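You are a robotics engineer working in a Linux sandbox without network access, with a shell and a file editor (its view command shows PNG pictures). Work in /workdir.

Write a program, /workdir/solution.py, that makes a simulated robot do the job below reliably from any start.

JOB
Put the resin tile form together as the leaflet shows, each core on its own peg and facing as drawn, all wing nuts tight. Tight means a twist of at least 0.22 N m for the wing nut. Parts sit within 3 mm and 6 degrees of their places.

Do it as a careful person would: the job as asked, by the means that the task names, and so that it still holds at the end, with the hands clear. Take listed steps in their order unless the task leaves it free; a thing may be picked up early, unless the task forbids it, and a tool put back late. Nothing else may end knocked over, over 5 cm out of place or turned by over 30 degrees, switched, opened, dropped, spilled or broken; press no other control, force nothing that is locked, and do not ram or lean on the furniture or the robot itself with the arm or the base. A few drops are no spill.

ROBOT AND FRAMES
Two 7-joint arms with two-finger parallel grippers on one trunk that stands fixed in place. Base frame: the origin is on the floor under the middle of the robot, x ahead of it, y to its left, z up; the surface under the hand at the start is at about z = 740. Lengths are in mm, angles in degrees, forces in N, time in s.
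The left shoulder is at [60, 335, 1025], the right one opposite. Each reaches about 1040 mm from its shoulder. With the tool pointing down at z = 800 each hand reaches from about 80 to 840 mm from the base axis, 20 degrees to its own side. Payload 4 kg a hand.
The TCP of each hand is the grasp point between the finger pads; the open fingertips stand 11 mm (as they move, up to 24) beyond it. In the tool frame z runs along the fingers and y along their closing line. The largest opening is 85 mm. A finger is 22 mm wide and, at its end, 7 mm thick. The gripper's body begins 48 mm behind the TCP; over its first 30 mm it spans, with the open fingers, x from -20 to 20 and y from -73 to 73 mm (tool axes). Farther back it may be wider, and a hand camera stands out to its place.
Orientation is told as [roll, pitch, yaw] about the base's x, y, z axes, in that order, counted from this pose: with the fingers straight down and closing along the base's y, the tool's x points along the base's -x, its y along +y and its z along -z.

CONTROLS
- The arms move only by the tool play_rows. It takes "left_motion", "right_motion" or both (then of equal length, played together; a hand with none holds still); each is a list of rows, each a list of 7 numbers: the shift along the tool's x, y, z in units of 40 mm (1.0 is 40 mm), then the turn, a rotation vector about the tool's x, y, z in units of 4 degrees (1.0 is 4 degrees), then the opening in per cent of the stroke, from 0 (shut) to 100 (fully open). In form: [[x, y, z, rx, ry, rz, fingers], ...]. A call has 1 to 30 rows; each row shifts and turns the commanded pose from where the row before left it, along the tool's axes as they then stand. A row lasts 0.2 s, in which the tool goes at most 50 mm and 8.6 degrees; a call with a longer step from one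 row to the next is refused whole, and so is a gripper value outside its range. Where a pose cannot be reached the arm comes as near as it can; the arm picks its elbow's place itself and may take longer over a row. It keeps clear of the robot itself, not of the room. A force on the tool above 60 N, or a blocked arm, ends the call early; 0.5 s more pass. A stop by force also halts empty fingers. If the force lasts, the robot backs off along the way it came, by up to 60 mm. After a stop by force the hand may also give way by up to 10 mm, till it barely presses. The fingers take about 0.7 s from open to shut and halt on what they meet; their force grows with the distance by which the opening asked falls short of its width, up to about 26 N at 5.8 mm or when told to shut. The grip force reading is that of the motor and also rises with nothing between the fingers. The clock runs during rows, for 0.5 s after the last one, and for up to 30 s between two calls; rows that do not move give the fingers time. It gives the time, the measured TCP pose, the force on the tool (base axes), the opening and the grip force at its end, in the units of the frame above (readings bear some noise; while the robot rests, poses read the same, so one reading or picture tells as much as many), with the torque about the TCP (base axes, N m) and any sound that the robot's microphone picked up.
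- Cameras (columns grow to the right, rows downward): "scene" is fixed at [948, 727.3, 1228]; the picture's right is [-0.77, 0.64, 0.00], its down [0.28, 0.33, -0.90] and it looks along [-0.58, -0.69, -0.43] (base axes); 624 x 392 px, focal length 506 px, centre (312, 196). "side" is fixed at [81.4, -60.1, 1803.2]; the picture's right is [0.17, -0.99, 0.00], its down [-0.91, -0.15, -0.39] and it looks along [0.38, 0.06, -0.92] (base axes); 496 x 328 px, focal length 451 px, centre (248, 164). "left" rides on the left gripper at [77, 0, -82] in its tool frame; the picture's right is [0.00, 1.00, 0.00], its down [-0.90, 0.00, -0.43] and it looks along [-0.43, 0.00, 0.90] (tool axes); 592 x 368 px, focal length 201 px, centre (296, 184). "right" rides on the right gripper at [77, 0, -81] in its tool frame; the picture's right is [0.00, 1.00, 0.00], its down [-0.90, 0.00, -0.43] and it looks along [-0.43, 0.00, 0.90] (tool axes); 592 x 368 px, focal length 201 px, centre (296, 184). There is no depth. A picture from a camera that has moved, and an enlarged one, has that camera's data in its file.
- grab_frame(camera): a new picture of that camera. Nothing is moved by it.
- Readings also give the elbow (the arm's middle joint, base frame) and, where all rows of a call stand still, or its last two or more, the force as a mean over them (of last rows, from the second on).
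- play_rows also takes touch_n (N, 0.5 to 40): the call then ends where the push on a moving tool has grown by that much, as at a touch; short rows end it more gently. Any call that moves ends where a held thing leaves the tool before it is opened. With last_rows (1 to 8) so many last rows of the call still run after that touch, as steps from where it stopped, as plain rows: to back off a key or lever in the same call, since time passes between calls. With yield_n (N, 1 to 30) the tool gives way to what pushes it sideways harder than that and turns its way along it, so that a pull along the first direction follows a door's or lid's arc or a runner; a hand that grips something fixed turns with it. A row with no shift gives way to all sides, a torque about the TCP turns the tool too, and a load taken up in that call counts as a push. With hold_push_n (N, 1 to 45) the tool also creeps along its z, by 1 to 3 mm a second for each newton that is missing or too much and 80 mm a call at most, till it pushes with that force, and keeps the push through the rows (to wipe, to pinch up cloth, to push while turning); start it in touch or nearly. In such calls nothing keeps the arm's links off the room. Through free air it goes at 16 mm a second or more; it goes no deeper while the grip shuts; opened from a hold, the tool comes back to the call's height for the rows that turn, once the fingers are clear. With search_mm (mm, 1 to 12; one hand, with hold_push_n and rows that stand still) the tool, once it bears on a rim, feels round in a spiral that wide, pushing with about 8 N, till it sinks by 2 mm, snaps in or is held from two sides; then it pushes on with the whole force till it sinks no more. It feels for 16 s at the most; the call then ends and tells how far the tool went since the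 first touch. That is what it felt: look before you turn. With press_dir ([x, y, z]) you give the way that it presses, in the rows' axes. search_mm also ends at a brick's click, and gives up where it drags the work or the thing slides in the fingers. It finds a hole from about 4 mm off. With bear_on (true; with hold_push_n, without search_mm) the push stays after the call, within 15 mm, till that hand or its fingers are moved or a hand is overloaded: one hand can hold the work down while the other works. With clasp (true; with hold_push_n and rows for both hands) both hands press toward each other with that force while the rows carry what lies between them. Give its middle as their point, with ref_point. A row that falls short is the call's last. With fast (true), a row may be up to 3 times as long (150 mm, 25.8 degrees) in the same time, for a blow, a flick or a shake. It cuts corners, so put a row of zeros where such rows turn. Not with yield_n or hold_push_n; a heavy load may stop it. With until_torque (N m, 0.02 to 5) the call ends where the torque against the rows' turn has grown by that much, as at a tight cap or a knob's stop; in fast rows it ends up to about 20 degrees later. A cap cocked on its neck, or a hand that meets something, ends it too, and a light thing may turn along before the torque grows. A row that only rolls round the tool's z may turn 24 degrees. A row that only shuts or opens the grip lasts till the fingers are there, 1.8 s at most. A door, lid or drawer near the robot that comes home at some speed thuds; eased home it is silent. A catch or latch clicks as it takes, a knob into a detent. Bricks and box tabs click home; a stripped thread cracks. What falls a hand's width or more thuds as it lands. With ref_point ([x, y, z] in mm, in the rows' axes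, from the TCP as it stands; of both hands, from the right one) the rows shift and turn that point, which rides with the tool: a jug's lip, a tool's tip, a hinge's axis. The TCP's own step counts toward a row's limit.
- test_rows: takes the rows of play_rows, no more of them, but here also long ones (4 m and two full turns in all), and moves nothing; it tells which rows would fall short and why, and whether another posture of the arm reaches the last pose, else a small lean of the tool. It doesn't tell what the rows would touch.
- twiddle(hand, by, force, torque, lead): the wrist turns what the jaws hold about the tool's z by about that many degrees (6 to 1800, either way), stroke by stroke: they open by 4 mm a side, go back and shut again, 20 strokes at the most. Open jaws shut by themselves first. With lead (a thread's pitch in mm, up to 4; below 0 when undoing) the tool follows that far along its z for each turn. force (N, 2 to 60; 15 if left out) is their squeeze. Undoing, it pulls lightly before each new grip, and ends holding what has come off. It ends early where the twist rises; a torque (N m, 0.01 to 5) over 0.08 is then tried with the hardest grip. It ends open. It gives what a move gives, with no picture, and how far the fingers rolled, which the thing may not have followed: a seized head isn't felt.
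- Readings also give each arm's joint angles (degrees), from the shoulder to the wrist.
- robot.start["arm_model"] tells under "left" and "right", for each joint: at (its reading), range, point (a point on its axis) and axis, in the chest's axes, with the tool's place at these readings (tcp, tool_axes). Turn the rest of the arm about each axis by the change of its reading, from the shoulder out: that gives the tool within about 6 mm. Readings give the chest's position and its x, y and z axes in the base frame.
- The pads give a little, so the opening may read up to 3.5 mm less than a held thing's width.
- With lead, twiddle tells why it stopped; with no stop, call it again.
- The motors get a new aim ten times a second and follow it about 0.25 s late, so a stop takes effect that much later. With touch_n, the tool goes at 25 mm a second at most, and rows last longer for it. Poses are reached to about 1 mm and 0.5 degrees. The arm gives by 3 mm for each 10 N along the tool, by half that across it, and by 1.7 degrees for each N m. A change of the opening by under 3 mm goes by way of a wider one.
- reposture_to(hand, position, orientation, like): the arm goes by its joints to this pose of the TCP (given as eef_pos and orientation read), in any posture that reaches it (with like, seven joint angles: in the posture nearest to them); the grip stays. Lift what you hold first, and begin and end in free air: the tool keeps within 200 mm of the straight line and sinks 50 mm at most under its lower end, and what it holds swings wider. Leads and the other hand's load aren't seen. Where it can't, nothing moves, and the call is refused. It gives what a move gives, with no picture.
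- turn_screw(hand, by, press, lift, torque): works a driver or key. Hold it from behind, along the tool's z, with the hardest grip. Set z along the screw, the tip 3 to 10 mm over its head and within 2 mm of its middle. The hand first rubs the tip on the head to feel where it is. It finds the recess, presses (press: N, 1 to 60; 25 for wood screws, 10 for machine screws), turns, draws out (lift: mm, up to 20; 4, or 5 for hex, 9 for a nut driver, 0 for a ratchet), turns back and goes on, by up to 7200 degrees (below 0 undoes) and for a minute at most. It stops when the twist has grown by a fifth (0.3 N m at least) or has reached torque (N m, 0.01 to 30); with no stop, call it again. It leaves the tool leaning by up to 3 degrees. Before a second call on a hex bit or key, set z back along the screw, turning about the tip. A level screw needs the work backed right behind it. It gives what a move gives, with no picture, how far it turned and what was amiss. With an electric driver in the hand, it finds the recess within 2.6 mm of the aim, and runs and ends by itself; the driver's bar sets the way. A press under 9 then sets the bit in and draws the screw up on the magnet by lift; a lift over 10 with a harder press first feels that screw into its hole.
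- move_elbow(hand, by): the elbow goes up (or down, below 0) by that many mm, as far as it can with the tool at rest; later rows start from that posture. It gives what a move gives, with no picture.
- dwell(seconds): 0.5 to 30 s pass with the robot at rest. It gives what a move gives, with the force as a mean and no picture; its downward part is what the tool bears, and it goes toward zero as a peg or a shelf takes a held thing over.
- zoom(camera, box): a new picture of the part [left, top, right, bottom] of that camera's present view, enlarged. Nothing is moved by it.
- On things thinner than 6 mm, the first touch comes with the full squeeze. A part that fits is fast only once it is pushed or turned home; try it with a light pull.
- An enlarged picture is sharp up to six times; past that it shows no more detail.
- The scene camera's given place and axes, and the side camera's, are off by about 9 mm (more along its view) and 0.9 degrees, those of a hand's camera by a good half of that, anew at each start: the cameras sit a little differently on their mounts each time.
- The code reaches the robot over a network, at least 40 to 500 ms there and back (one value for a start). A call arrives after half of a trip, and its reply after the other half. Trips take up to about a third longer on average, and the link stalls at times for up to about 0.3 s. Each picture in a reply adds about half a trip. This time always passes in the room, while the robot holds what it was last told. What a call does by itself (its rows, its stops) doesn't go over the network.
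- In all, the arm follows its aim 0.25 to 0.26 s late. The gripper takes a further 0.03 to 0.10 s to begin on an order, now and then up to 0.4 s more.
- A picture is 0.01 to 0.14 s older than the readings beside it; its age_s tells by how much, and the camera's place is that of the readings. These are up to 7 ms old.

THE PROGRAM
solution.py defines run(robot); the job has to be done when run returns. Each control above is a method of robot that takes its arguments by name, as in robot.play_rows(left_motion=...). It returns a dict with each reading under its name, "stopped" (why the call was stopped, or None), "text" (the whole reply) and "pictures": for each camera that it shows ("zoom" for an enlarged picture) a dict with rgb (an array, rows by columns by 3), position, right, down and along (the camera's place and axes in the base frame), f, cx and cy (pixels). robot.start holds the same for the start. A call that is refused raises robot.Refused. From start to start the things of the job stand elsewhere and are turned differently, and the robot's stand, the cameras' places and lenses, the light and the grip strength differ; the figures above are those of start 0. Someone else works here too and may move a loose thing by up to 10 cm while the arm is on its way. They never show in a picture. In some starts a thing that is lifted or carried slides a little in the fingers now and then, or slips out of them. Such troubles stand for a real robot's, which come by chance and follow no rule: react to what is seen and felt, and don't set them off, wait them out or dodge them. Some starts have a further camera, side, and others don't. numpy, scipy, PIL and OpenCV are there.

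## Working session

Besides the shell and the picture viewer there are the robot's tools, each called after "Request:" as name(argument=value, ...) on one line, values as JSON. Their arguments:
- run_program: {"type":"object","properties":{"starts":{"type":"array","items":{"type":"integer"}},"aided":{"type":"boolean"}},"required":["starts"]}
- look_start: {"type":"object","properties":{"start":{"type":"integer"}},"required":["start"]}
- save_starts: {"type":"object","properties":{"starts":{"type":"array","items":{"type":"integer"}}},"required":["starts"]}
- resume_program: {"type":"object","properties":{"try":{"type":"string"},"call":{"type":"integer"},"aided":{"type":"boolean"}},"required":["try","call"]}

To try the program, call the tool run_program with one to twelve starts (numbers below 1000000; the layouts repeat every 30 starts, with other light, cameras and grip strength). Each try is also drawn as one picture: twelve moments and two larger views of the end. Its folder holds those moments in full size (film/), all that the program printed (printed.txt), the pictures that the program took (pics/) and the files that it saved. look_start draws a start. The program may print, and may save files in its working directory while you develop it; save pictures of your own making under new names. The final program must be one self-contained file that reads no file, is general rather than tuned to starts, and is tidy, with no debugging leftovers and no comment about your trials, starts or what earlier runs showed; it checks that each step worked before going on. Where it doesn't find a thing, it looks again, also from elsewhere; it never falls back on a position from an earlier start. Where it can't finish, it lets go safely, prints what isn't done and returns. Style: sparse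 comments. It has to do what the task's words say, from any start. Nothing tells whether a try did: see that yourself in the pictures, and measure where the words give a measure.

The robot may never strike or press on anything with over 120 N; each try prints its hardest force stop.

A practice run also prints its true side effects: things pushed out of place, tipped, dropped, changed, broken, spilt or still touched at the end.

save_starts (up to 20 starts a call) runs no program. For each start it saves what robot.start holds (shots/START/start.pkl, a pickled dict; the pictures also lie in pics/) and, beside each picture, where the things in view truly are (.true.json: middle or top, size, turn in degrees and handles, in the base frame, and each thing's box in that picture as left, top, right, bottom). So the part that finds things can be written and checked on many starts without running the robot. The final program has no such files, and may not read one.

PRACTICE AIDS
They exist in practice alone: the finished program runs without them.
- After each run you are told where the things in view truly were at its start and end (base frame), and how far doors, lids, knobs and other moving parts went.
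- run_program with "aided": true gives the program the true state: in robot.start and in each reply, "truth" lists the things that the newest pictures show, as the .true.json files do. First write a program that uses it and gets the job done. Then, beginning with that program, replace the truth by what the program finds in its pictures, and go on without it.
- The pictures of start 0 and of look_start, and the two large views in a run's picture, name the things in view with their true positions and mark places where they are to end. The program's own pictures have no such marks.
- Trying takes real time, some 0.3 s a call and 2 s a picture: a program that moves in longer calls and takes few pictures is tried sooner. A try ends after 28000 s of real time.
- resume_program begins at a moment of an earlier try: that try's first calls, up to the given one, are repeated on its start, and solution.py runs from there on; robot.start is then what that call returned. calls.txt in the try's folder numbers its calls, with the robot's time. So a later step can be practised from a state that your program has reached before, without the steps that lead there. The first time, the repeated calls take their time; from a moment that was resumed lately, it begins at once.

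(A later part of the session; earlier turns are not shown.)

```bash
cd /workdir; cat src/e_planner.py
```

```text
# ---------------------------------------------------------------- planning

GAP = 2.5
Plan = collections.namedtuple('Plan', 'cost arm grasp width target choice slant', defaults=(None,) * 5 + (np.eye(4),))
NO_PLAN = Plan(np.inf)


class Obstacles:
    def __init__(self, solids):
        self.frames, self.halves = (np.array(column) for column in zip(*solids))

    @classmethod
    def of(cls, things):
        return cls([(thing.T @ solid.box, solid.half) for thing in things for solid in thing.shape.solids])

    def clearance(self, frames, boxes, cap):
        """For each frame, the least gap between the obstacles and boxes that ride in it."""
        boxes, gaps = np.broadcast_to(boxes, (len(frames), *boxes.shape[-3:])), np.full(len(frames), float(cap))
        for first in range(0, len(frames), 400):
            local = inverse(frames[first:first + 400])[:, None] @ self.frames
            middle, half = boxes[first:first + 400].mean(2), np.ptp(boxes[first:first + 400], axis=2) / 2
            spread = np.einsum('hmij,mj->hmi', np.abs(local[..., :3, :3]), self.halves)
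            offset = local[:, :, None, :3, 3] - middle[:, None]
            rough = (np.abs(offset) - spread[:, :, None] - half[:, None]).max(-1)
            h, m, b = np.nonzero(rough < cap)
            R = local[h, m, :3, :3]
            own = R.transpose(0, 2, 1)
            axes = np.concatenate([own] + [unit(np.cross(axis, own)) for axis in (X, Y, Z)], 1)
            gap = (np.abs(axes @ offset[h, m, b, :, None]) - np.abs(axes) @ half[h, b, :, None]
                   - np.abs(axes @ R) @ self.halves[m, :, None])[..., 0]
            np.minimum.at(gaps, first + h, np.maximum(rough[h, m, b], gap.max(1)))
        return gaps

    def gripper_clearance(self, tools, widths, gap=GAP, cap=3):
        kinds, kind = np.unique(np.broadcast_to(widths, len(tools)), return_inverse=True)
        boxes = np.array([gripper_boxes(width, gap) for width in kinds]).reshape(-1, 9, 2, 3)
        return self.clearance(tools, boxes[kind], cap)

    def room(self, shape, poses):
        """How much free space there is around a shape that lies at these poses."""
        level = pose(poses[:, :3, 3], turn(swing(poses[:, :3, :3] @ poses[0, 2, :3], Z)) @ poses[:, :3, :3])
        sideways = 1 - np.abs(poses[0, 2, :3]).round()
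        room = np.zeros(len(poses))
        for margin in (1, 6, 12, 20, 30, 45, 65):
            box = shape.bounds + np.outer([-1, 1], (margin + 3) * sideways - 3)
            room[self.clearance(level, box[None], 1) > 0] = margin
        return room


@functools.lru_cache
def grasps(shape):
    """Tool poses in the shape's frame, the widths held, and a cost for how insecure each is."""
    found = []
    for pinch in shape.pinches:
        steps = [np.linspace(-h, h, 2 * int(np.ceil(h / 2)) + 1) for h in pinch.half]
        patch = np.array(list(itertools.product(*steps)))
        first = X if abs(pinch.axis @ Z) > 0.9 else Z
        for pitch, side in itertools.product(range(0, 360, 10), (1, -1)):
            z, y = turn(pinch.axis * pitch) @ first, side * pinch.axis
            R = np.column_stack([np.cross(y, z), y, z])
            for aside, depth in itertools.product((0, 4, -4, 8, -8), (2.5, 3.5, 5, 6.5, 8, 10, 12, 16, 21)):
                q = (patch @ R)[:, ::2] - [aside, 0]
                q = q[np.abs(q[:, 0]) < 10.5]
                if not len(q):
                    continue
                tip = q[:, 1].min() + depth
                q = q[q[:, 1] < tip]
                bite = np.minimum(tip - q[:, 1], 11 - np.abs(q[:, 0])).max()
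                cost = pinch.penalty + 6 / bite + 3 * (bite < 3) + 4 / np.sqrt(1 + q.var(0).sum()) + abs(aside) / 10
                for offset in pinch.offsets:
                    p = pinch.middle + offset * X + R @ [aside, 0, tip - fingertip(pinch.width)]
                    found.append((pose(p, R), pinch.width, cost + abs(offset) * shape.radius / 5000))
    poses, widths, costs = (np.array(column) for column in zip(*found))
    body = np.array([gripper_boxes(width)[4:] for width in widths])
    clear = Obstacles.of([Thing(shape, np.eye(4))]).clearance(poses, body, 4) >= 4
    return poses[clear], widths[clear], costs[clear]


def with_twins(shape, poses, *columns):
    twins = pose(R=shape.symmetries[::1 + len(shape.symmetries) // 20])
    return (twins[:, None] @ poses).reshape(-1, 4, 4), *(np.tile(column, len(twins)) for column in columns)


def rests_of(shape):
    """Every rotation at which the shape lies still, one for each upward direction, and how far from right it is."""
    rests = (shape.rests[:, None] @ shape.symmetries).reshape(-1, 3, 3)
    rests = rests[np.unique(rests[:, 2].round(2) + 0.0, axis=0, return_index=True)[1]]
    return rests, angle(rests[:, None, 2], shape.symmetries[:, 2]).min(1)


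def nearest_rest(shape, T):
    """The pose turned into the nearest rest, and how far from right that rest is."""
    rests, wrong = rests_of(shape)
    k = angle(rests[:, 2], T[2, :3]).argmin()
    return pose(T[:3, 3], turn(swing(T[:3, :3] @ rests[k, 2], Z)) @ T[:3, :3]), wrong[k]


def tilt_cost(tools, limit=62):
    tilt = angle(tools[..., :3, 2], -Z)
    return np.where(tilt > limit, np.inf, (tilt / 30) ** 2)


class Planner:
    """Chooses how to take one thing and where to bring it."""

    def __init__(self, thing, others, board, arms, shunned):
        self.thing, self.shape, self.board, self.arms, self.shunned = thing, thing.shape, board, arms, shunned
        self.obstacles = Obstacles.of(others)

    def snugness(self, tools, widths):
        gap = self.obstacles.gripper_clearance(tools, widths)
        cost = np.where(gap < 0.3, np.inf, 0.5 * (3 - gap))
        for tool in self.shunned:
            distance, turned = apart(tools, tool)
            cost += 3 * ((distance < 30) & (turned < 25))
        return cost

    def picks(self, arm, slant):
        """The grasps that can take the thing where it lies, the best first."""
        poses, widths, costs = with_twins(self.shape, *grasps(self.shape))
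        tools = self.thing.T @ poses @ slant
        costs = costs + tilt_cost(tools) + arm.reach(tools)
        open_ = np.flatnonzero(np.isfinite(costs))
        costs[open_] += self.snugness(tools[open_], widths[open_])
        order = np.argsort(costs)[:np.isfinite(costs).sum()]
        return poses[order], widths[order], costs[order]

    def best(self, arm, picks, targets, bound=np.inf):
        """The cheapest pair of a grasp and a target; targets gives poses and their costs for some grasps."""
        plan = Plan(bound)
        for first in range(0, len(picks[0]), 60):
            poses, widths, costs = (column[first:first + 60] for column in picks)
            if costs[0] >= plan.cost:
                break
            places, extra = targets(poses)
            costs = costs[:, None] + extra
            i, k = np.nonzero(costs < plan.cost)
            tools = places[i, k] @ poses[i]
            costs = costs[i, k] + arm.reach(tools)
            order = np.argsort(costs)[:min(800, (costs < plan.cost).sum())]
            if len(order):
                costs = costs[order] + self.snugness(tools[order], widths[i[order]])
                i, k = i[order[costs.argmin()]], k[order[costs.argmin()]]
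                if costs.min() < plan.cost:
                    plan = Plan(costs.min(), arm, poses[i], widths[i], places[i, k], k)
        return plan if plan.arm else NO_PLAN

    def goal_targets(self, goals):
        limit = 9 if self.shape is NUT else 36

        def targets(poses):
            places = np.broadcast_to(goals, (len(poses), *goals.shape))
            return places, 2 * tilt_cost(places @ poses[:, None], limit)
        return targets

    def spots(self):
        """Free places on the mat that both hands reach: poses without their height, and costs."""
        grid = np.array(list(itertools.product(range(-140, 120, 20), range(-260, 261, 20), [MAT])), float)
        points = apply(self.board, grid)
        hovering = pose(points[:, None] + 30 * Z, tool_turn(ORIGIN, np.arange(0, 360, 45)))
        reach = sum(np.minimum(arm.strain(hovering).min(1), 3) for arm in self.arms)
        found = []
        for yaw in range(0, 360, 30):
            R = self.board[:3, :3] @ turn(yaw * Z)
            poses = pose(points - self.shape.bounds[0, 2] * Z, R)
            footprint = grid[:, None] + self.shape.corners @ turn(yaw * Z).T
            on_mat = ((footprint[..., :2] > BOARD.bounds[0, :2] + 20) & (footprint[..., :2] < BOARD.bounds[1, :2] - 20))
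            room = self.obstacles.room(self.shape, poses) * on_mat.all((1, 2))
            remote = np.abs(grid[:, 1]) / 300 + np.maximum(-110 - grid[:, 0], 0) / 40
            costs = np.where(room < 12, np.inf, reach + 40 / np.maximum(room, 1) + remote)
            for _ in range(3):
                k = costs.argmin()
                found.append((pose(points[k], R), costs[k]))
                costs[np.linalg.norm(points - points[k], axis=1) < 90] = np.inf
        return [np.array(column) for column in zip(*found)]

    def righting(self, places):
        """The cost of gripping the thing at these places aslant from its top end, as it takes to stand it up."""
        top = unit(places[..., :3, 2] * [1, 1, 0] + 1e-3 * X)
        z, y = -unit(Z + 1.1 * top), np.cross(Z, top)
        tools = pose(places[..., :3, 3] - 35 * z, np.stack([np.cross(y, z), y, z], -1)).reshape(-1, 4, 4)
        costs = np.min([arm.reach(tools @ pose(R=R)) for arm in self.arms for R in spins(Z, 2)], 0)
        return np.minimum(costs + self.snugness(tools, 40), 10).reshape(places.shape[:-2])

    def rest_targets(self, righting=True):
        """Targets on the mat; those that leave the thing nearer to the right way up cost less."""
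        spots, spot_costs = self.spots
        rests, wrong = rests_of(self.shape)
        later = spot_costs + self.righting(spots @ pose(10 * Z, rests[:, None])) * (wrong[:, None] > 10)
        ways = np.array(list(itertools.product((0, 0.5, 1), (0.5, 4, 10))))
        leans, drops = ways[:, 0] * self.shape.topples, ways[:, 1]

        def targets(poses):
            axes = np.einsum('rij,nj->nri', rests, poses[:, :3, 2])
            tilts = angle(axes, -Z)
            ranks = wrong * righting + tilts / 3 + 1000 * (tilts > 60 + self.shape.topples)
            r = ranks.argmin(1)
            back = unit(np.cross(axes[np.arange(len(r)), r], -Z))
            R = turn(back[:, None] * leans[:, None]) @ rests[r, None]
            places = pose((drops - (R[..., 2, :] @ self.shape.corners.T).min(-1))[..., None] * Z, R)
            costs = wrong[r, None] / 6 + tilt_cost(places @ poses[:, None]) + 1.5 * ways[:, 0] ** 2 + drops * (1 / 3 + leans / 100)
            return ((spots[:, None] @ places[:, None]).reshape(len(r), -1, 4, 4),
                    (later[r, :, None] + costs[:, None]).reshape(len(r), -1))
        return targets

    def onward(self, arm, targets):
        """The best target for the thing as the arm holds it now."""
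        return self.best(arm, (arm.grasp[None], np.array([arm.span]), np.zeros(1)), targets)

    def plan(self, goals):
        """Straight to a goal if that goes well, else to a better place on the mat.

        Where the fingers cannot be set square to the thing they are slanted; it comes square as they shut.
        """
        detour = 4 + 3 * self.thing.moves
        for roll in (0, 8, -8, 16, -16):
            slant = pose(20 * Z, turn(roll * X)) @ pose(-20 * Z)
            picks = {arm: self.picks(arm, slant) for arm in self.arms}
            plan = min((self.best(arm, picks[arm], self.goal_targets(goals)) for arm in self.arms), key=lambda p: p.cost)
            if plan.cost > 4 + detour and any(len(costs) for _, _, costs in picks.values()):
                targets = self.rest_targets()
                relay = min((self.best(arm, picks[arm], targets, plan.cost - detour) for arm in self.arms), key=lambda p: p.cost)
                plan = relay._replace(choice=None) if relay.arm else plan
            if plan.arm:
                return plan._replace(slant=slant)
        return NO_PLAN

    def meetings(self, giver, taker):
        """Poses for the giving hand, each with the other hand's grasp; the best first."""
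        poses, widths, costs = grasps(self.shape)
        upright = np.isfinite(tilt_cost(poses, 35))
        poses, widths, costs = with_twins(self.shape, poses[upright], widths[upright], (costs + tilt_cost(poses))[upright])
        hand = Obstacles([(giver.grasp @ pose(box.mean(0)), np.ptp(box, axis=0) / 2) for box in giver.boxes])
        gaps = hand.gripper_clearance(poses, widths, 8, 25)
        costs = np.where(gaps < 8, np.inf, costs + (25 - gaps) / 8)
        k = np.argsort(costs)[:12]
        leans = np.array([lean * heading(way) for lean in (25, 45, 60) for way in range(0, 360, 30)])
        turns = tool_turn(leans[:, None], np.arange(0, 360, 15)).reshape(-1, 3, 3) @ giver.grasp[:3, :3].T
        places = pose(np.array([[[430, 0, 980]], [[500, 0, 960]]]), turns).reshape(-1, 4, 4)
        costs = costs[k]
        for arm, tools in ((giver, places[:, None] @ giver.grasp), (taker, places[:, None] @ poses[k])):
            costs = costs + arm.strain(tools) + tilt_cost(tools, 70) + 6 * (1 + arm.side * tools[..., 1, 2])
        for tool in self.shunned:
            costs += 3 * (apart(places @ giver.grasp, tool)[1] < 25)[:, None]
        for i in np.argsort(costs.min(1))[:20]:
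            j = k[costs[i].argmin()]
            if costs[i].min() < np.inf and self.obstacles.gripper_clearance((places[i] @ poses[j])[None], 85, cap=30)[0] >= 30:
                yield places[i] @ giver.grasp, Plan(costs[i].min(), taker, poses[j], widths[j])

    def slide(self):
        """Where to press on the thing, and by what to slide it."""
        T, box, plan = self.thing.T, self.shape.bounds[None], NO_PLAN
        shifts = np.array([length * heading(way) for length in (12, 30, 60, 110) for way in range(0, 360, 10)])
        start = self.obstacles.clearance(shifted(T, 2 * Z)[None], box, 1)[0]
        least = np.min([self.obstacles.clearance(shifted(T, part * shifts + 2 * Z), box, 1) for part in (0.15, 0.4, 0.7, 1)], 0)
        room = self.obstacles.room(self.shape, shifted(nearest_rest(self.shape, T)[0], shifts + Z))
        ends = self.thing.centre + shifts
        far = np.min([np.linalg.norm((ends - arm.shoulder)[:, :2], axis=1) for arm in self.arms], 0)
        x, y, _ = apply(inverse(self.board), ends).T
        costs = (60 / (room + 2) + np.maximum(far - 680, 0) / 20 + np.linalg.norm(shifts, axis=1) / 60 + np.abs(y) / 200
                 + 100 * (least < min(start, 0) - 0.5) + 100 * (x < min(BOARD.bounds[0, 0], x.mean() - 1)))
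        shift = shifts[costs.argmin()]
        top = np.append(self.thing.centre[:2], self.thing.corners[:, 2].max())
        leans = np.array([ORIGIN] + [lean * heading(way) for lean in (15, 30) for way in range(0, 360, 45)])
        tools = (pose(top, tool_turn(leans[:, None], np.arange(0, 360, 15))) @ pose(-fingertip(0) * Z)).reshape(-1, 4, 4)
        tools = shifted(tools, np.outer(11 * np.abs(tools[:, 2, 0]) + 7.5 * np.abs(tools[:, 2, 1]), Z))
        gaps = np.minimum(*(self.obstacles.gripper_clearance(shifted(tools, by), 0, 0, 6) for by in (-2 * Z, shift)))
        for arm in self.arms:
            costs = arm.reach(tools) + arm.reach(shifted(tools, shift)) + 4 * tilt_cost(tools) + (6 - gaps) / 2
            if costs.min() < plan.cost:
                plan = Plan(costs.min(), arm, inverse(T) @ tools[costs.argmin()])
        return plan, shift
```

```bash
cd /workdir; cat src/f_bench.py
```

```text
# ---------------------------------------------------------------- the bench

PARTS = {LINER: 1, WALL: 2, **dict.fromkeys(CORES, 1), BAR: 2, DIVIDER: 5, NUT: 4}
SURE, LIKELY = 0.45, 0.33


def within(centre, radius):
    return lambda points, margin=0: np.linalg.norm((points - centre)[..., :2], axis=-1) < radius + margin


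class Bench:
    """Knows where the things on the table are, and moves the hands among them to look."""

    def __init__(self, robot):
        self.arms = [Arm(robot, 'left'), Arm(robot, 'right')]
        self.table = Thing(TABLETOP, pose((740 - TABLE) * Z))
        self.things, self.placed, self.ghosts = [self.table], [], []
        self.plate = self.board = None
        self.safe_height = 1010

    def others(self, *things):
        return [thing for thing in self.things if thing not in things]

    def loose(self, shape):
        return [thing for thing in self.others(*self.placed) if thing.shape is shape]

    def raised(self, arm, tools, extra=0):
        """The poses lifted above what lies on the table; a held part stays low unless it is near the form."""
        height = self.safe_height + extra
        if arm.held:
            radius, places = arm.held.shape.radius, (inverse(self.plate.T) @ tools @ inverse(arm.grasp))[..., :2, 3]
            height += 0.2 * radius - np.clip((np.abs(places) - [65, 150]).max(-1) - radius, 0, 40)
        return shifted(tools, np.maximum(height - arm.lowest(tools), 0)[..., None] * Z)

    def gaps(self, arm, tools):
        obstacles = Obstacles.of(self.others(arm.held))
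        gaps = obstacles.clearance(tools, arm.boxes, 15)
        if arm.held:
            gaps = np.minimum(gaps, obstacles.clearance(tools @ inverse(arm.grasp), arm.held.shape.bounds[None], 15))
        return gaps

    def lane(self, start, goal):
        """Places beside the form, so that a part is carried over it no further than need be."""
        (x0, y0, _), (x1, y1, _) = apply(inverse(self.plate.T), [start, goal])
        line = np.linspace([x0, y0], [x1, y1], 30)
        over = (np.abs(line) < [75, 160]).all(1)
        if over[0] or over.mean() * np.hypot(x1 - x0, y1 - y0) < 100:
            return []
        x = 105 if x0 > 60 and abs(y0) < 200 else -115
        return apply(self.plate.T, [[x, np.clip(y, -180, 180), 0] for y in (y0, y1)])

    def ways(self, arm, goal):
        """Rows of poses that lead to the goal above all that lies on the table."""
        middle = (arm.aim[:3, 3] + goal[:3, 3]) / 2
        turns = [tool_turn(ORIGIN, lean_and_yaw(tool[:3, :3])[1]) for tool in (arm.aim, goal)]
        detours = [[]] + [[pose([x, middle[1], self.safe_height + 110], R) for R in turns] for x in (middle[0], 480)]
        lane = self.lane(arm.load[:3, 3], (goal @ inverse(arm.grasp))[:3, 3]) if arm.held else []
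        if len(lane):
            detours.insert(0, [self.raised(arm, pose(point, R)) for point, R in zip(lane, turns)])
        for detour, extra in itertools.product(detours, (0, 40, 90)):
            start, end = self.raised(arm, arm.aim, extra), self.raised(arm, goal, extra)
            poses = arm.route([start, start, *detour, end, end, goal], *((25, 8) if arm.held else (50, 14)))
            across = slice(apart(poses, start)[0].argmin(), len(poses) - apart(poses[::-1], end)[0].argmin())
            poses[across][1:] = self.raised(arm, poses[across][1:], extra)
            gaps = self.gaps(arm, poses[across])
            if gaps.min() > (12 if arm.held and not extra else max(min(gaps[0], gaps[-1]) - 3, 0)):
                yield poses

    def travel(self, arm, goal):
        if not self.try_travel(arm, goal):
            raise Trouble(f'the {arm.name} hand finds no way')

    def try_travel(self, arm, goal):
        """Goes to the goal, in stages if the elbow has to be raised on the way; returns whether it got there."""
        for other in self.arms:
            if other is not arm and not other.held and goal is not arm.home:
                self.park(other)
        for stage in range(4):
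            arm.raise_elbow(15 if stage else 35)
            chosen, whole, refusals = [], False, 0
            for way in self.ways(arm, goal):
                part = arm.at_ease(way, stage < 3)
                if len(part) == len(way) or len(part) > 4 > len(chosen):
                    if arm.can_follow(part):
                        chosen, whole = part, len(part) == len(way)
                    else:
                        refusals += 1
                if whole or refusals > 3:
                    break
            log('travel', arm.name, P(goal), len(chosen), stage, whole, refusals, v=2 if whole else 1)  #dbg
            if len(chosen):
                foreseen = list(arm.forecast(chosen))[-1]  #dbg
                arm.play(arm.rows(chosen) + [arm.row()], fast=not arm.held)
                log('elbow', arm.read('elbow').round(), arm.read('joint angles').round(), np.round(arm.posture(goal)[1:]), 'off', np.abs(foreseen - arm.read('joint angles')).max(), v=3)  #dbg
            if whole or (refusals > 3 and arm.swivel(arm.read('joint angles')) < 15):
                return whole
        return False

    def park(self, arm):
        if apart(arm.aim, arm.home)[0] > 20:
            self.travel(arm, arm.home)

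    def viewpoints(self, arm, points, direction, distance, leans, yaws):
        middle = (points.min(0) + points.max(0)) / 2
        out = unit((middle - arm.shoulder) * [1, 1, 0])
        leans = np.array(leans) @ [np.cross(out, Z), out]
        R = tool_turn(leans[:, None], arm.side * np.array(yaws))[:, :, None, None]
        sights = unit(unit(direction) + [ORIGIN, X / 4, -X / 4, Y / 4, -Y / 4, out / 2, -Z])
        ranges = np.array([1, 1.2, 1.45, 1.8])
        tools = pose(middle - distance * ranges[:, None] * sights[:, None] - R @ arm.mount[:3, 3], R)
        costs = (np.linalg.norm(leans, axis=1)[:, None, None, None] / 25 + angle(sights, direction)[:, None] / 7
                 + 6 * np.log(ranges) + 3 * arm.framing(tools, points) + arm.strain(tools)
                 + np.abs(arm.posture(tools)[3] - arm.twist) / 90 + 2 * (apart(arm.aim, arm.home)[0] < 20))
        costs[arm.lowest(tools) < self.safe_height] = np.inf
        order = np.argsort(costs, axis=None)[:min(300, np.isfinite(costs).sum())]
        tools, costs = tools.reshape(-1, 4, 4)[order], costs.ravel()[order]
        return [(cost, arm, tool) for cost, tool, gap in zip(costs, tools, self.gaps(arm, tools)) if gap >= 15]

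    def look(self, points, direction, distance, arms=None, leans=None, yaws=range(0, 360, 15)):
        """Brings a hand's camera to where it sees the points along about this direction; returns that arm."""
        leans = leans or list(itertools.product((-15, 0, 20, 40), (-20, 0, 20)))
        options = [option for arm in arms or self.arms
                   for option in self.viewpoints(arm, points, direction, distance, leans, yaws)]
        for _, arm, tool in sorted(options, key=lambda option: option[0])[:60:6]:
            if self.try_travel(arm, tool):
                return arm
        log('no view', points.mean(0), len(options))  #dbg
        return None

    def views(self, points, *how, **options):
        arm = self.look(points, *how, **options)
        return [arm.picture(points)] if arm else []

    def find_plate(self):
        level = self.table.centre[2]
        for x, y, arm in itertools.product((575, 475, 675), (0, 150, -150), self.arms):
            views = self.views(box_corners((x - 175, y - 250, level), (x + 175, y + 250, level)), 0.2 * X - Z, 380, [arm])
            for found in search(PLATE, views, within(np.array([x, y, 0]), 300), [level + MAT], effort=2)[:1]:
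                log('plate', P(found.T), found.score, pic=(views, [found]))  #dbg
                if found.score > 0.68:
                    return found
        raise Trouble('the base plate is nowhere to be seen')

    def find_leaflet(self):
        """Returns the leaflet and where its plan puts the cores."""
        points = apply(self.board.T, box_corners((190, -260, TABLE), (400, 260, 130)))
        for aside, arm in itertools.product((0, 0.3, -0.3), self.arms):
            for view in self.views(points, [0.75, aside, -1], 480, [arm]):
                leaflet = fit_leaflet(view, self.board.T)
                close = arm.picture(apply(leaflet.T, PLAN + box_corners((-90, -55, 0), (90, 55, 0))))
                leaflet = fit(LEAFLET, leaflet.T, [view, close], (), (1.5,), 10 * LEVEL)
                log('leaflet', P(leaflet.T), leaflet.score, pic=([view, close], [leaflet]))  #dbg
                goals = read_plan(close, leaflet.T)
                if len(goals) == len(CORES):
                    return leaflet, goals
        raise Trouble('the leaflet cannot be read')

    def calibrate(self):
        points, sightings = apply(self.plate.T, box_corners((-75, -150, 0), (75, 150, 0))), []
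        for arm in self.arms:
            out = unit((self.plate.centre - arm.shoulder) * [1, 1, 0])
            for lean, roll, yaw, ahead, aside in ((0, 0, 0, 0.1, 0), (15, -20, 30, 0.4, -0.3), (25, 20, 90, 0.4, 0.3),
                                                  (5, -20, 170, 0.1, -0.3), (30, 0, 200, 0.3, 0)):
                for view in self.views(points, ahead * out + aside * np.cross(Z, out) - Z, 260, [arm],
                                       [(lean, roll), (lean + 15, roll)], range(yaw - 45, yaw + 46, 15)):
                    found = search(PLATE, [view], within(self.plate.centre, 25), [self.plate.centre[2] + MAT], count=3)
                    sightings += [(view, plate.T) for plate in found[:1] if plate.score > 0.6
                                  and apart(plate.T, self.plate.T)[1] < 8]
        if min(sum(view.arm is arm for view, _ in sightings) for arm in self.arms) < 3:
            raise Trouble('the base plate is not seen well enough')
        self.plate.T = calibrate(sightings, self.arms)
        log('calibrated', len(sightings), P(self.plate.T), [P(arm.mount_error) for arm in self.arms])  #dbg
        log('resid', np.std([fit(PLATE, self.plate.T, [v]).centre - self.plate.centre for v, _ in sightings], 0))  #dbg

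    def set_up(self):
        """Finds all that is needed; returns where the leaflet puts the cores."""
        self.plate = self.find_plate()
        self.board = Thing(BOARD, self.plate.T @ pose(R=turn(180 * Z * (self.plate.T[0, 0] < 0))))
        self.things += [self.plate, self.board]
        for arm in self.arms:
            arm.limit = arm.side * self.board.centre[1] + 650
        leaflet, goals = self.find_leaflet()
        self.things.append(leaflet)
        self.safe_height = self.plate.centre[2] + 80
        rough = self.plate.T
        self.calibrate()
        leaflet.T, self.board.T = (self.plate.T @ inverse(rough) @ thing.T for thing in (leaflet, self.board))
        self.table.T = self.board.T
        self.safe_height = self.plate.centre[2] + 75
        views = self.scan(0)
        self.board.T = self.table.T = fit(BOARD, self.board.T, views, [self.plate], (4, 2, 1), FLAT).T
        leaflet.T = fit(LEAFLET, leaflet.T, views, (), (4, 2, 1), LEVEL).T
        log('board', P(self.board.T), P(leaflet.T))  #dbg
        for shape in PARTS:
            self.discover(shape, views, LIKELY)
        return goals

    def scan(self, slant):
        """Overlapping views of the whole work space."""
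        views = []
        for y in range(520, -521, -130):
            for x in (90, -90)[::1 if y % 260 else -1]:
                points = apply(self.board.T, box_corners((x - 150, y - 140, MAT), (x + 150, y + 140, MAT)))
                views += self.views(points, [0.1 - x / 600, slant, -1], 330, [self.arms[int(points[:, 1].mean() < 0)]])
        keep('scan', views, self)  #dbg
        return views

    def on_table(self, points, margin=0):
        x, y, z = np.moveaxis(apply(inverse(self.board.T), points), -1, 0)
        return (x > TABLE_FRONT - margin) & (x < 280 + margin) & (np.abs(y) < 640) & (z > TABLE - 2) & (z < 80)

    def floors(self, centre=None):
        """The heights at which things may lie, the parts in the form included if it is near."""
        near = centre is not None and np.linalg.norm(centre - self.plate.centre) < 220
        tops = {round(thing.corners[:, 2].max() - self.plate.centre[2]) for thing in self.placed if thing.shape is not NUT}
        return self.plate.centre[2] + np.array([TABLE, MAT, -8] + [0, *tops] * bool(near))

    def plausible(self, found, views, others):
        """Whether a pose lies on something and in nothing, and enough of it would show."""
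        shape, places = found.shape, apply(inverse(self.board.T), found.corners)
        on_mat = (np.abs(places - BOARD.bounds.mean(0)) < np.ptp(BOARD.bounds, axis=0) / 2 - 4)[:, :2].all(1)
        inner = apply(found.T, np.vstack([shape.inside, shape.inside.mean(0)]))
        depth = min(solid.depth(apply(inverse(other.T), inner)).min() for other in others for solid in other.shape.solids)
        twins = apply(inverse(found.T), [other.centre for other in others if other.shape is shape] or np.empty((0, 3)))
        shown, whole = (sum(view.match(edges, found.T[None]).weight.sum() for view, edges in in_sight(shape, found.T, views, by))
                        for by in (others, ()))
        log('plausible', depth, (places[:, 2] - np.where(on_mat, MAT, TABLE)).min(), shown / max(whole, 1), v=9)  #dbg
        return (depth > -5 and (places[:, 2] > np.where(on_mat, MAT, TABLE) - 7).all() and shown > 0.3 * whole
                and not (np.abs(twins) < shape.bounds[1] + 2).all(1).any()
                and self.on_table(found.centre) and supported(shape, found.T[None], others)[0])

    def missing(self, shape):
        return PARTS[shape] - sum(thing.shape is shape for thing in self.things)

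    def discover(self, shape, views, least):
        """Adds the missing parts of a shape that the views show."""
        missing = None
        while self.missing(shape) not in (0, missing):
            missing = self.missing(shape)
            candidates = search(shape, views, self.on_table, self.floors(), self.things, 2 * missing + 4, 0.5, 10)
            for found in sorted(candidates, key=lambda found: -found.evidence * found.score ** 2):
                haunted = any(ghost.shape is shape and apart(ghost.T, found.T)[0] < 15 for ghost in self.ghosts)
                log('candidate', shape.name, P(found.T), found.score, found.evidence, v=2)  #dbg
                if self.missing(shape) and found.score > least + 0.2 * haunted and self.plausible(found, views, self.things):
                    self.things.append(found)
                    log('found', shape.name, P(found.T), found.score, found.evidence)  #dbg

    def close_views(self, thing, spread):
        """Views from two sides of where the thing may be."""
        shape = thing.shape
        axis = turn(random.uniform(-30, 30) * Z) @ (0.45 * Y)
        if shape in CORES and abs(thing.T[2, 2]) < 0.7:
            axis = 0.9 * unit(thing.T[:3, 2] * [1, 1, 0])
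        elif shape.radius > 30:
            axis = 0.45 * unit(np.cross(Z, thing.T[:3, 0]) + 0.01 * Y)
        points = apply(thing.T, box_corners(*(shape.bounds + [[-spread], [spread]])))
        if spread > 50:
            half = np.array([1, 1, 0]) * (spread + min(shape.radius, 60)) + 20 * Z
            points, axis = box_corners(thing.centre - half, thing.centre + half), 0.3 * unit(axis)
        views = []
        for sense in (1, -1):
            arm = self.look(points, sense * axis - Z, 175 + 0.4 * np.ptp(points, axis=0).max())
            if arm:
                views += [arm.picture(points)] if spread > 50 else arm.pictures(shape, thing.T, spread)
        return views

    def settled(self, found, views, others):
        """The pose put flat on a floor, if the views bear that out."""
        T = nearest_rest(found.shape, found.T)[0]
        drops = self.floors(found.centre) + 0.3 - apply(T, found.shape.corners)[:, 2].min()
        flats = [fit(found.shape, shifted(T, drop * Z), views, others, (1 + abs(drop) / 3, 1), FLAT)
                 for drop in drops if abs(drop) < 10 and apart(T, found.T)[1] < 9]
        log('settle', apart(T, found.T)[1], found.score, [flat.score for flat in flats], v=2)  #dbg
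        best = max([found, *flats], key=lambda one: one.score * (0.9 if one is found else 1))
        return Thing(found.shape, best.T, max(best.score, found.score), best.evidence)

    def on_studs(self, centre, views):
        """The likeliest poses of a nut on a stud near this point."""
        seats = apply(self.plate.T, [(x, y, NUT_SEAT + up) for x, y in STUDS for up in range(0, 15, 2)])
        poses = pose(seats[within(centre, 30)(seats), None], spins(Z, 36)[:18]).reshape(-1, 4, 4)
        return likeliest(NUT, poses, [(view, NUT.sketch) for view in views], 1.5, 3) if len(poses) else []

    def locate(self, thing, spread):
        """Looks for the thing about where it should be; returns whether it is there."""
        shape, others, views = thing.shape, self.others(thing), self.close_views(thing, spread)
        least, found = LIKELY if spread > 50 else SURE, []
        for effort in (1, 3) if views else ():
            found += search(shape, views, within(thing.centre, 2.2 * spread), self.floors(thing.centre), others, 4,
                            effort * (1 + spread / 100))
            starts = [thing.T] + [one.T @ pose(R=FLIPS[1]) for one in found[:1]]
            starts += list(self.on_studs(thing.centre, views)) if shape is NUT else []
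            found += [fit(shape, T, views, others, (1,)) for T in starts]
            found = sorted((one for one in found if self.plausible(one, views, others)), key=lambda one: -one.evidence)
            found[:1] = [self.settled(one, views, others) for one in found[:1]]
            log('locate', shape.name, spread, [f'{f.score:.2f}/{f.evidence:.0f}' for f in found], v=2)  #dbg
            if found and found[0].score > least + 0.15:
                break
        best = found[0] if found else Thing(shape, thing.T)
        if thing.handled and np.linalg.norm(best.centre - thing.centre) < 6:
            least = LIKELY
        if best.score > least:
            before = thing.T  #dbg
            thing.adopt(best)
            thing.views = views
            log('located', shape.name, P(thing.T), thing.score, 'moved', apart(before, thing.T), truth(thing), pic=(views, [thing], others))  #dbg
        else:  #dbg
            log('NOT located', shape.name, spread, best.score, pic=(views, [best], others))  #dbg
        return best.score > least

    def inspect(self, thing):
        before = thing.T
        if not self.locate(thing, 14) and not (self.locate(thing, 115) and self.locate(thing, 14)):
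            self.things.remove(thing)
            self.ghosts.append(thing)
            raise Trouble(f'a {thing.shape.name} is not where it was')
        distance, turned = thing.offset(before)
        if distance > 12 or turned > 25:
            self.locate(thing, 14)

    def measure_form(self, *parts):
        """Measures again where the plate lies, which is loose in its frame, and these parts on it."""
        points = apply(self.plate.T, box_corners((-65, -145, 0), (65, 145, 45)))
        views = [view for sense in (1, -1) for view in self.views(points, [0.15, 0.4 * sense, -1], 270)]
        plate = fit(PLATE, self.plate.T, views, self.others(self.plate), (1.5, 1), FLAT)
        log('form', P(inverse(self.plate.T) @ plate.T), plate.score, pic=(views, [plate], self.others(self.plate)))  #dbg
        if plate.score > SURE:
            for thing in self.placed:
                thing.T = plate.T @ inverse(self.plate.T) @ thing.T
            self.plate.T = plate.T
        for thing in parts:
            thing.adopt(fit(thing.shape, thing.T, views, self.others(thing), (1,), FLAT))
            log(' part', thing.shape.name, P(inverse(self.plate.T) @ thing.T), thing.score)  #dbg
```

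```bash
cd /workdir; cat src/g_hands.py src/h_job.py
```

```text
# ---------------------------------------------------------------- handling

STANDOFF = 40


class Handler(Bench):
    """Takes things up and puts them down."""

    def __init__(self, robot):
        super().__init__(robot)
        self.shunned, self.doubted = [], False

    def planner(self, thing):
        return Planner(thing, self.others(thing), self.board.T, self.arms, self.shunned)

    def opening(self, thing, tool, width):
        """The widest useful opening for which there is room."""
        obstacles = Obstacles.of(self.others(thing))
        gap = next((gap for gap in (8, 5) if obstacles.gripper_clearance(tool[None], width, gap)[0] > 2), GAP)
        return min(width + 2 * gap, 85)

    def pick(self, thing, plan):
        arm, shape, others = plan.arm, thing.shape, self.others(thing)
        tool = thing.T @ plan.grasp @ plan.slant
        arm.opening = self.opening(thing, tool, plan.width)
        self.shunned.append(tool)
        self.travel(arm, tool @ pose(-STANDOFF * Z))
        views = arm.pictures(shape, thing.T, 10)
        T = fit(shape, thing.T, thing.views + views, others, (1,), FLAT).T
        score, thing.views = rate(shape, T[None], in_sight(shape, T, views, others), 0.7)[0][0], []
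        log('last look', score, apart(T, thing.T), truth(Thing(shape, T)), pic=(views, [Thing(shape, T)], others))  #dbg
        self.doubted = score < 0.3 and not self.doubted
        if self.doubted:
            self.shunned.pop()
            raise Trouble('it seems to have been moved')
        if score >= 0.3:
            thing.T = T
        self.take_hold(arm, thing, plan)
        self.shunned.pop()
        self.lift(arm, 15)

    def lift(self, arm, height):
        if not arm.lift(height):
            self.release(arm)
            raise Trouble('it is stuck')

    def take_hold(self, arm, thing, plan):
        tool, opening = thing.T @ plan.grasp @ plan.slant, arm.opening
        growth = fingertip(plan.width) - fingertip(opening)
        skimming = thing.toppled and arm.lowest(tool @ pose(growth * Z)) - thing.corners[:, 2].min() < 1.5
        near = [*range(20, 6, -4), 6, 4.5, 3, 1.5, 0, *(np.arange(-1, -5.5 - growth, -1) if skimming else [0])]
        if arm.feel(tool, -tool[:3, 2], range(STANDOFF - 3, 21, -3), near, 4):
            log('touched at', skimming, P(inverse(tool) @ arm.tool), F(arm))  #dbg
            if (inverse(tool) @ arm.tool)[2, 3] < -5:
                arm.withdraw(STANDOFF)
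                raise Trouble('the fingers met something')
            arm.withdraw(growth + 0.7)
        arm.grip(0)
        miss = inverse(tool) @ arm.tool
        log('gripped', arm.width, plan.width, P(miss), F(arm))  #dbg
        if not plan.width - 4.5 < arm.width < plan.width + 2:
            arm.grip(opening)
            arm.withdraw(STANDOFF)
            raise Trouble('the fingers did not close on it')
        arm.held, arm.span = thing, plan.width
        arm.grasp = plan.grasp @ pose(miss[:3, 3] * [1, 0, 1], turn(turn_vector(miss[:3, :3]) * Y))

    def check_grasp(self, arm):
        """Measures how the thing lies between the fingers, where it may have slid or turned."""
        shape = arm.held.shape
        if arm.width < arm.span / 3:
            raise Trouble('the fingers are empty')
        views = arm.pictures(shape, arm.load, 10)
        tool = views[0].tool
        T, axes = tool @ inverse(arm.grasp), np.kron(np.eye(2), tool[:3, :3])
        firm, free = (axes @ np.diag([k, 3, k, 30, k, 30]) @ axes.T for k in (3, 0.01))
        found = fit(shape, T, views, (), (0.8,), firm)
        slides = np.array(list(itertools.product(range(-9, 10, 3), [0], range(-3, 13, 3), range(-8, 9))))
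        pads = tool @ pose((fingertip(arm.span) - 6) * Z)
        slides = pose(slides[:, :3], turn(slides[:, 3:] * Y * min(200 / shape.radius, 6)))
        poses, sights = pads @ slides @ inverse(pads) @ T, [(view, shape.sketch) for view in views]
        poses = align(poses[np.argsort(-rate(shape, poses, sights, 1.5)[0])[:60]], sights, (2, 1.5, 1, 1, 0.7), free)
        slid = [fit(shape, start, views, (), (1,), free)
                for start in [T, *distinct(shape, poses, rate(shape, poses, sights, 0.7)[0], 4, 1.5)]]
        held = found  #dbg
        found = max([found] + [one for one in slid if one.score > 0.35 and one.evidence > found.evidence],
                    key=lambda one: one.score - 0.07 * (one is not found) - apart(one.T, T)[1] / 100)
        best = max(slid, key=lambda one: one.evidence)  #dbg
        log('in hand', arm.width, held.score, D(tool, T, held.T), '| slid', best.score, D(tool, T, best.T), truth(Thing(shape, T), tool), '' if found is held else 'TAKEN' + D(tool, T, found.T), pic=(views, [found, best]))  #dbg
        if found.score > 0.25:
            arm.grasp = inverse(found.T) @ tool
        arm.held.T = arm.load

    def bring(self, arm, targets):
        """Carries the held thing to above the best target; returns the plan for it, as the thing then lies in the hand."""
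        planner = self.planner(arm.held)
        plan = planner.onward(arm, targets(planner))
        if plan.arm:
            self.travel(arm, self.raised(arm, plan.target @ arm.grasp))
        self.check_grasp(arm)
        return planner.onward(arm, targets(planner))

    def lower(self, arm, target, entry, force, beyond):
        """Lowers the held thing, slowly where it may touch; returns by how much it stopped short."""
        tool = target @ arm.grasp
        self.travel(arm, shifted(tool, (entry + 20) * Z))
        slow = np.arange(entry + 4, max(entry - 4, 3), -1.2)
        near = [*slow, *np.arange(entry - 4, 3, -4), *np.arange(3, -beyond - 0.1, -1), -beyond]
        touched = arm.feel(tool, Z, entry + np.array([17, 14, 11, 8, 6, 5]), near, force)
        log('lowered', touched, 'at', P(inverse(target) @ arm.load), F(arm))  #dbg
        return arm.load[2, 3] - target[2, 3]

    def release(self, arm):
        thing, arm.held = arm.held, None
        thing.T, thing.handled = arm.load, True
        arm.grip(self.opening(thing, arm.tool, max(arm.span, arm.width)))
        arm.withdraw(STANDOFF)

    def put_down(self, arm):
        thing = arm.held
        thing.moves += 1
        plan = self.bring(arm, Planner.rest_targets)
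        if not plan.arm:
            plan = self.bring(arm, lambda planner: planner.rest_targets(False))
        if not plan.arm:
            raise Trouble('there is no place to put it down')
        log('put down', P(inverse(self.board.T) @ plan.target), P(plan.target @ arm.grasp), plan.cost)  #dbg
        self.lower(arm, plan.target, 8, 3, 1)
        self.release(arm)
        thing.T = self.fallen(thing)

    def let_go(self, arm):
        """Sets a held thing down on whatever is below it."""
        if arm.held:
            arm.go(shifted(arm.aim, (self.board.centre[2] + TABLE - arm.lowest(arm.aim)) * Z), step=4, touch_n=3)
            self.release(arm)

    def fallen(self, thing):
        """Where a thing that was let go probably lies."""
        T = nearest_rest(thing.shape, thing.T)[0]
        return shifted(T, (self.board.centre[2] + MAT - apply(T, thing.shape.corners)[:, 2].min()) * Z)

    def hand_over(self, giver):
        """Passes the held thing to the other hand, which takes it so that it can hold it upright."""
        thing, taker = giver.held, next(arm for arm in self.arms if arm is not giver)
        self.travel(giver, self.raised(giver, giver.aim))
        self.check_grasp(giver)
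        for tool, plan in self.planner(thing).meetings(giver, taker):
            if self.try_travel(giver, tool):
                break
        else:
            return giver
        self.check_grasp(giver)
        taker.opening = min(plan.width + 16, 85)
        standoff = thing.T @ plan.grasp @ pose(-STANDOFF * Z)
        way = [standoff @ pose(-90 * Z), standoff]
        log('meeting', P(thing.T), P(tool), P(standoff), plan.cost, P(plan.grasp))  #dbg
        if not taker.can_follow(taker.route([*way, thing.T @ plan.grasp], 50, 14)):
            log('cannot meet', taker.last)  #dbg
            self.shunned.append(tool)
            return giver
        taker.go(*way)
        views = giver.pictures(thing.shape, thing.T, 10) + taker.pictures(thing.shape, thing.T, 10)
        seen = fit(thing.shape, thing.T, views, [view.fingers for view in views], stiffness=10 * LOOSE)
        log('meeting seen', seen.score, apart(seen.T, thing.T), pic=(views, [seen]))  #dbg
        thing.T = seen.T
        try:
            self.take_hold(taker, thing, plan)
        except Trouble:
            taker.go(way[0], taker.home)
            raise
        giver.held = None
        giver.grip(min(giver.span + 24, 85))
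        giver.go(giver.aim @ pose(-130 * Z), giver.home)
        return taker

    def drag(self, thing):
        """Slides a thing that cannot be gripped where it lies into the open, with the fingertips pressed on it."""
        plan, shift = self.planner(thing).slide()
        if not plan.arm:
            raise Trouble('it can be neither gripped nor slid')
        arm, tool = plan.arm, thing.T @ plan.grasp
        log('drag', P(tool), shift, plan.cost)  #dbg
        arm.opening = 0
        self.travel(arm, shifted(tool, 25 * Z))
        if arm.feel(tool, Z, [22, 18, 14], range(12, -9, -2), 3):
            rows = arm.rows(arm.route([shifted(arm.aim, shift)], 3, 8))
            arm.play(rows, hold_push_n=6, press_dir=[float(v) for v in -tool[2, :3]])
            log('dragged', P(arm.tool), F(arm))  #dbg
            thing.T = shifted(thing.T, shift)
        arm.go(shifted(arm.aim, STANDOFF * Z))

    def recover(self):
        """After trouble: puts down what a hand still holds, and notes where anything else may have fallen."""
        for arm in self.arms:
            if arm.held:
                arm.grip(0)
                if arm.width < arm.span / 3:
                    arm.held.T = arm.load
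                    arm.held.T, arm.held = self.fallen(arm.held), None
                else:
                    self.put_down(arm)

# ---------------------------------------------------------------- the job

ATTEMPTS, SCANS = 20, 4
NUDGES = 1.2 * np.array([ORIGIN, X, -X, Y, -Y])
HUB, PAST_WINGS = 15, 45
TIGHT = 0.36


class Assembly(Handler):
    def goals(self, thing, place, arm=None):
        """The poses in which the thing may go to its place, and the kind of turn that each is."""
        shape = thing.shape
        if len(thing.tried) >= shape.keys:
            thing.tried.clear()
            thing.misses += 1
        turns = np.array(spins(Z, 12)) if shape is NUT else shape.symmetries
        goals = self.plate.T @ place @ pose(NUDGES[thing.misses % len(NUDGES)] * (shape is WALL), turns)
        kinds = np.arange(len(turns)) % shape.keys
        wanted = ~np.isin(kinds, list(thing.tried))
        if shape is NUT and arm:
            wanted &= np.abs(arm.posture(goals @ arm.grasp)[3] + 70) < 35
        return goals[wanted], kinds[wanted]

    def sits(self, thing, place, tolerance):
        T = inverse(self.plate.T @ place) @ thing.T
        if thing.shape is NUT:
            return np.hypot(*T[:2, 3]) < tolerance and -3 < T[2, 3] < 14 and angle(T[:3, 2], Z) < 12
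        distance, turned = thing.offset(self.plate.T @ place)
        return distance < tolerance and turned < min(5, 250 / thing.shape.radius)

    def choose(self, shape, place):
        """A loose part of this shape; first of all one that is on the plate already."""
        if not self.loose(shape) and self.scans < SCANS:
            self.scans += 1
            self.discover(shape, self.scan(0.25 * (-1) ** self.scans), LIKELY - 0.02 * self.scans)
        if not self.loose(shape):
            raise Trouble('it is nowhere to be seen')

        def rank(thing):
            x, y, z = apply(inverse(self.plate.T), thing.centre)
            return (thing.score < SURE, not (abs(x) < 70 and abs(y) < 150 and z > 0), thing.moves == 0,
                    np.hypot(x - place[0, 3], y - place[1, 3]))
        return min(self.loose(shape), key=rank)

    def insert(self, arm, goal, entry):
        """Returns whether the held thing went all the way down."""
        thing = arm.held
        short = self.lower(arm, goal, entry, 2.5 if thing.shape.radius > 40 else 4, 2.5)
        if thing.shape is NUT:
            return self.start_thread(arm, goal, short)
        may_search = short < entry - 5 or (thing.shape is not WALL and (thing.shape.keys == 1 or thing.misses))
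        if short > 1.5 and may_search:
            arm.feel_for_hole()
            short = arm.load[2, 3] - goal[2, 3]
            log('searched', P(inverse(goal) @ arm.load), F(arm), arm.reading['stopped'])  #dbg
        down = short < min(entry / 4, 5)
        if down and thing.shape is ROUND:
            self.centre_turn(arm, goal)
        return down

    def centre_turn(self, arm, goal):
        """Turns a core that looks the same all round to the middle of the play on its peg."""
        start, ends = arm.tool, []
        for sense in (1, -1):
            arm.spin(goal[:3, 3], 22 * sense, 1.5, until_torque=0.06)
            ends.append(turn_vector(arm.tool[:3, :3] @ start[:3, :3].T)[2])
        log('play', ends)  #dbg
        arm.spin(goal[:3, 3], (ends[0] - ends[1]) / 2, 3)

    def start_thread(self, arm, goal, short):
        """Turns the nut under light pressure till it is down over the stud's tip."""
        for searching in (False, True):
            if searching:
                arm.feel_for_hole()
                log('searched', P(inverse(goal) @ arm.load), F(arm), arm.reading['stopped'])  #dbg
            arm.spin(arm.load[:3, 3], -90, 8, hold_push_n=4, until_torque=0.15)
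            log('thread', P(inverse(goal) @ arm.load), F(arm), arm.reading['stopped'])  #dbg
            if arm.load[2, 3] - goal[2, 3] < 10.5:
                return True
        return False

    def seat(self, arm, place, entry):
        """Brings the held thing to its place; returns whether it was then seen to sit there."""
        thing, shape = arm.held, arm.held.shape
        for _ in range(len(NUDGES) if shape is WALL else shape.keys + 2):
            goals, kinds = self.goals(thing, place, arm)
            plan = self.bring(arm, lambda planner: planner.goal_targets(goals))
            if not plan.arm:
                break
            log('goal', plan.choice, plan.cost, P(plan.target @ arm.grasp))  #dbg
            if self.insert(arm, plan.target, entry):
                self.release(arm)
                views = arm.pictures(shape, thing.T, 8)
                start = thing.T if shape is NUT else pose(self.plate.T[:3] @ place[:, 3], plan.target[:3, :3])
                seen = fit(shape, start, views, self.others(thing), (1.5, 1), FLAT)
                log('confirm', seen.score, P(inverse(plan.target) @ seen.T), truth(seen), pic=(views, [seen], self.others(thing)))  #dbg
                thing.T = seen.T if seen.score > 0.5 else thing.T
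                return seen.score > 0.5 and self.sits(thing, place, 1.8)
            thing.tried.add(kinds[plan.choice])
            self.lift(arm, entry + 10 + plan.target[2, 3] - arm.load[2, 3])
        self.put_down(arm)
        self.measure_form()
        return False

    def attempt(self, thing, place, entry):
        """Brings a thing to its place, or nearer to where that can be done; returns whether it sits."""
        self.inspect(thing)
        if self.sits(thing, place, 2.7):
            return True
        plan = self.planner(thing).plan(self.goals(thing, place)[0])
        if not plan.arm:
            self.drag(thing)
            return False
        log('plan', plan.arm.name, plan.cost, plan.choice, 'grasp', P(plan.grasp), plan.width, 'tool', P(thing.T @ plan.grasp @ plan.slant))  #dbg
        self.pick(thing, plan)
        arm = plan.arm
        if plan.choice is None:
            if nearest_rest(thing.shape, plan.target)[1] > 10 and (thing.shape is WALL or thing.moves > 1):
                arm = self.hand_over(arm)
            self.put_down(arm)
            return False
        return self.seat(arm, place, entry)

    def install(self, shape, place, entry):
        """entry is how far above its place a part first meets its pegs, studs or grooves."""
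        self.shunned, self.scans = [], 0
        for _ in range(ATTEMPTS):
            log('=====', shape.name, place[:3, 3], _)  #dbg
            try:
                self.recover()
                thing = self.choose(shape, place)
                if self.attempt(thing, place, entry) and (shape is not NUT or self.tighten(thing, place)):
                    self.placed.append(thing)
                    thing.views = []
                    return
            except Trouble as trouble:
                print(f'{shape.name}: {trouble}; trying again')
        raise Trouble(f'a {shape.name} could not be put in its place')

    def tighten(self, nut, place):
        """Screws down a nut that is on its stud; returns whether it is down and tight."""
        seat = (self.plate.T @ place)[:3, 3]
        centre = seat + (fingertip(HUB) - 6.5) * Z
        arm = min(self.arms, key=lambda arm: arm.reach(pose(centre, tool_turn(ORIGIN, np.arange(0, 360, 30)))).min()
                  + (apart(arm.aim, arm.home)[0] < 20))
        wings = np.degrees(np.arctan2(nut.T[1, 0], nut.T[0, 0]))
        arm.opening, tight = PAST_WINGS, False
        for stroke in range(30):
            tools = pose(centre, tool_turn(ORIGIN, wings + np.array([0, 180])))
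            tool = tools[np.abs(arm.posture(tools)[3] + 70).argmin()]
            if stroke:
                arm.take_bearings()
                arm.go(tool, spin=23, fast=True)
            else:
                self.travel(arm, shifted(tool, 30 * Z))
                if arm.feel(tool, Z, range(27, 14, -3), range(12, -1, -3), 4):
                    break
            idle = arm.torque
            arm.grip(0)
            if abs(arm.width - HUB) > 4:
                log('hub missed', arm.width)  #dbg
                break
            if arm.screw(180, 15, until_torque=0.14):
                tight = self.torque_up(arm, idle)
            log('stroke', stroke, arm.twist, arm.width, P(inverse(self.plate.T @ place) @ arm.tool), F(arm), arm.read('elbow').round())  #dbg
            wings = lean_and_yaw(arm.tool[:3, :3])[1]
            arm.grip(PAST_WINGS)
            if tight:
                break
        arm.grip(PAST_WINGS)
        arm.withdraw(STANDOFF)
        nut.T = pose(seat, turn(wings * Z))
        self.inspect(nut)
        log('nut', tight, P(inverse(self.plate.T @ place) @ nut.T))  #dbg
        return tight and np.linalg.norm(nut.centre - seat) < 2.8

    def torque_up(self, arm, idle):
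        """Turns on slowly; returns whether the nut then stands still under the full twist."""
        for _ in range(5):
            before, room = arm.tool, 165 - arm.twist
            if room < 8:
                break
            stopped = arm.screw(min(room, 58), 2, until_torque=max(TIGHT + idle - arm.torque, 0.2))
            log(' slow', arm.twist, lean_and_yaw(arm.tool[:3, :3])[1], arm.width, stopped, idle, F(arm))  #dbg
            if stopped and apart(before, arm.tool)[1] < 3:
                return True
        return False

    def steps(self, cores):
        """The leaflet's steps in their order: shape, place and entry height of each part."""
        yield LINER, pose(4 * Z, turn(90 * Z)), 18
        self.measure_form()
        for side in (1, -1):
            yield WALL, pose([36 * side, 0, 17], turn(90 * side * Z)), STUD_TOP
        walls = self.placed[-2:]
        self.measure_form(*walls)
        for groove in GROOVES:
            a, b = (apply(inverse(self.plate.T) @ wall.T, [[groove, 0, 0], [-groove, 0, 0]]) for wall in walls)
            a, b = (ends[np.abs(ends[:, 1] - groove).argmin()] for ends in (a, b))
            yield DIVIDER, pose((a + b) / 2 * [1, 1, 0] + 21 * Z, turn(swing(X, (a - b) * [1, 1, 0]))), 26
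        self.measure_form()
        for core, place in cores.items():
            yield core, place, 10
        self.measure_form()
        for side in (1, -1):
            yield BAR, pose([0, 117 * side, 39]), 23
        self.measure_form()
        for x, y in STUDS:
            yield NUT, pose([x, y, NUT_SEAT]), 13

    def clear(self):
        """Lets go of everything and takes the hands away."""
        steps = [functools.partial(step, arm) for step in (self.let_go, self.park) for arm in self.arms]
        for step in (self.recover, self.recover, *steps):
            try:
                step()
            except Trouble as trouble:
                print(f'While clearing the hands: {trouble}')

    def report(self):
        missing = collections.Counter(PARTS) - collections.Counter(thing.shape for thing in self.placed)
        parts = ', '.join(f'{count} x {shape.name}' for shape, count in missing.items())
        print(f'Not done: {parts}.' if missing else 'The form is put together and the wing nuts are tight.')


def run(robot):
    assembly = Assembly(robot)
    try:
        for step in assembly.steps(assembly.set_up()):
            assembly.install(*step)
    except (Trouble, robot.Refused) as trouble:
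        print(f'Stopped: {trouble}')
    assembly.clear()
    assembly.report()
```

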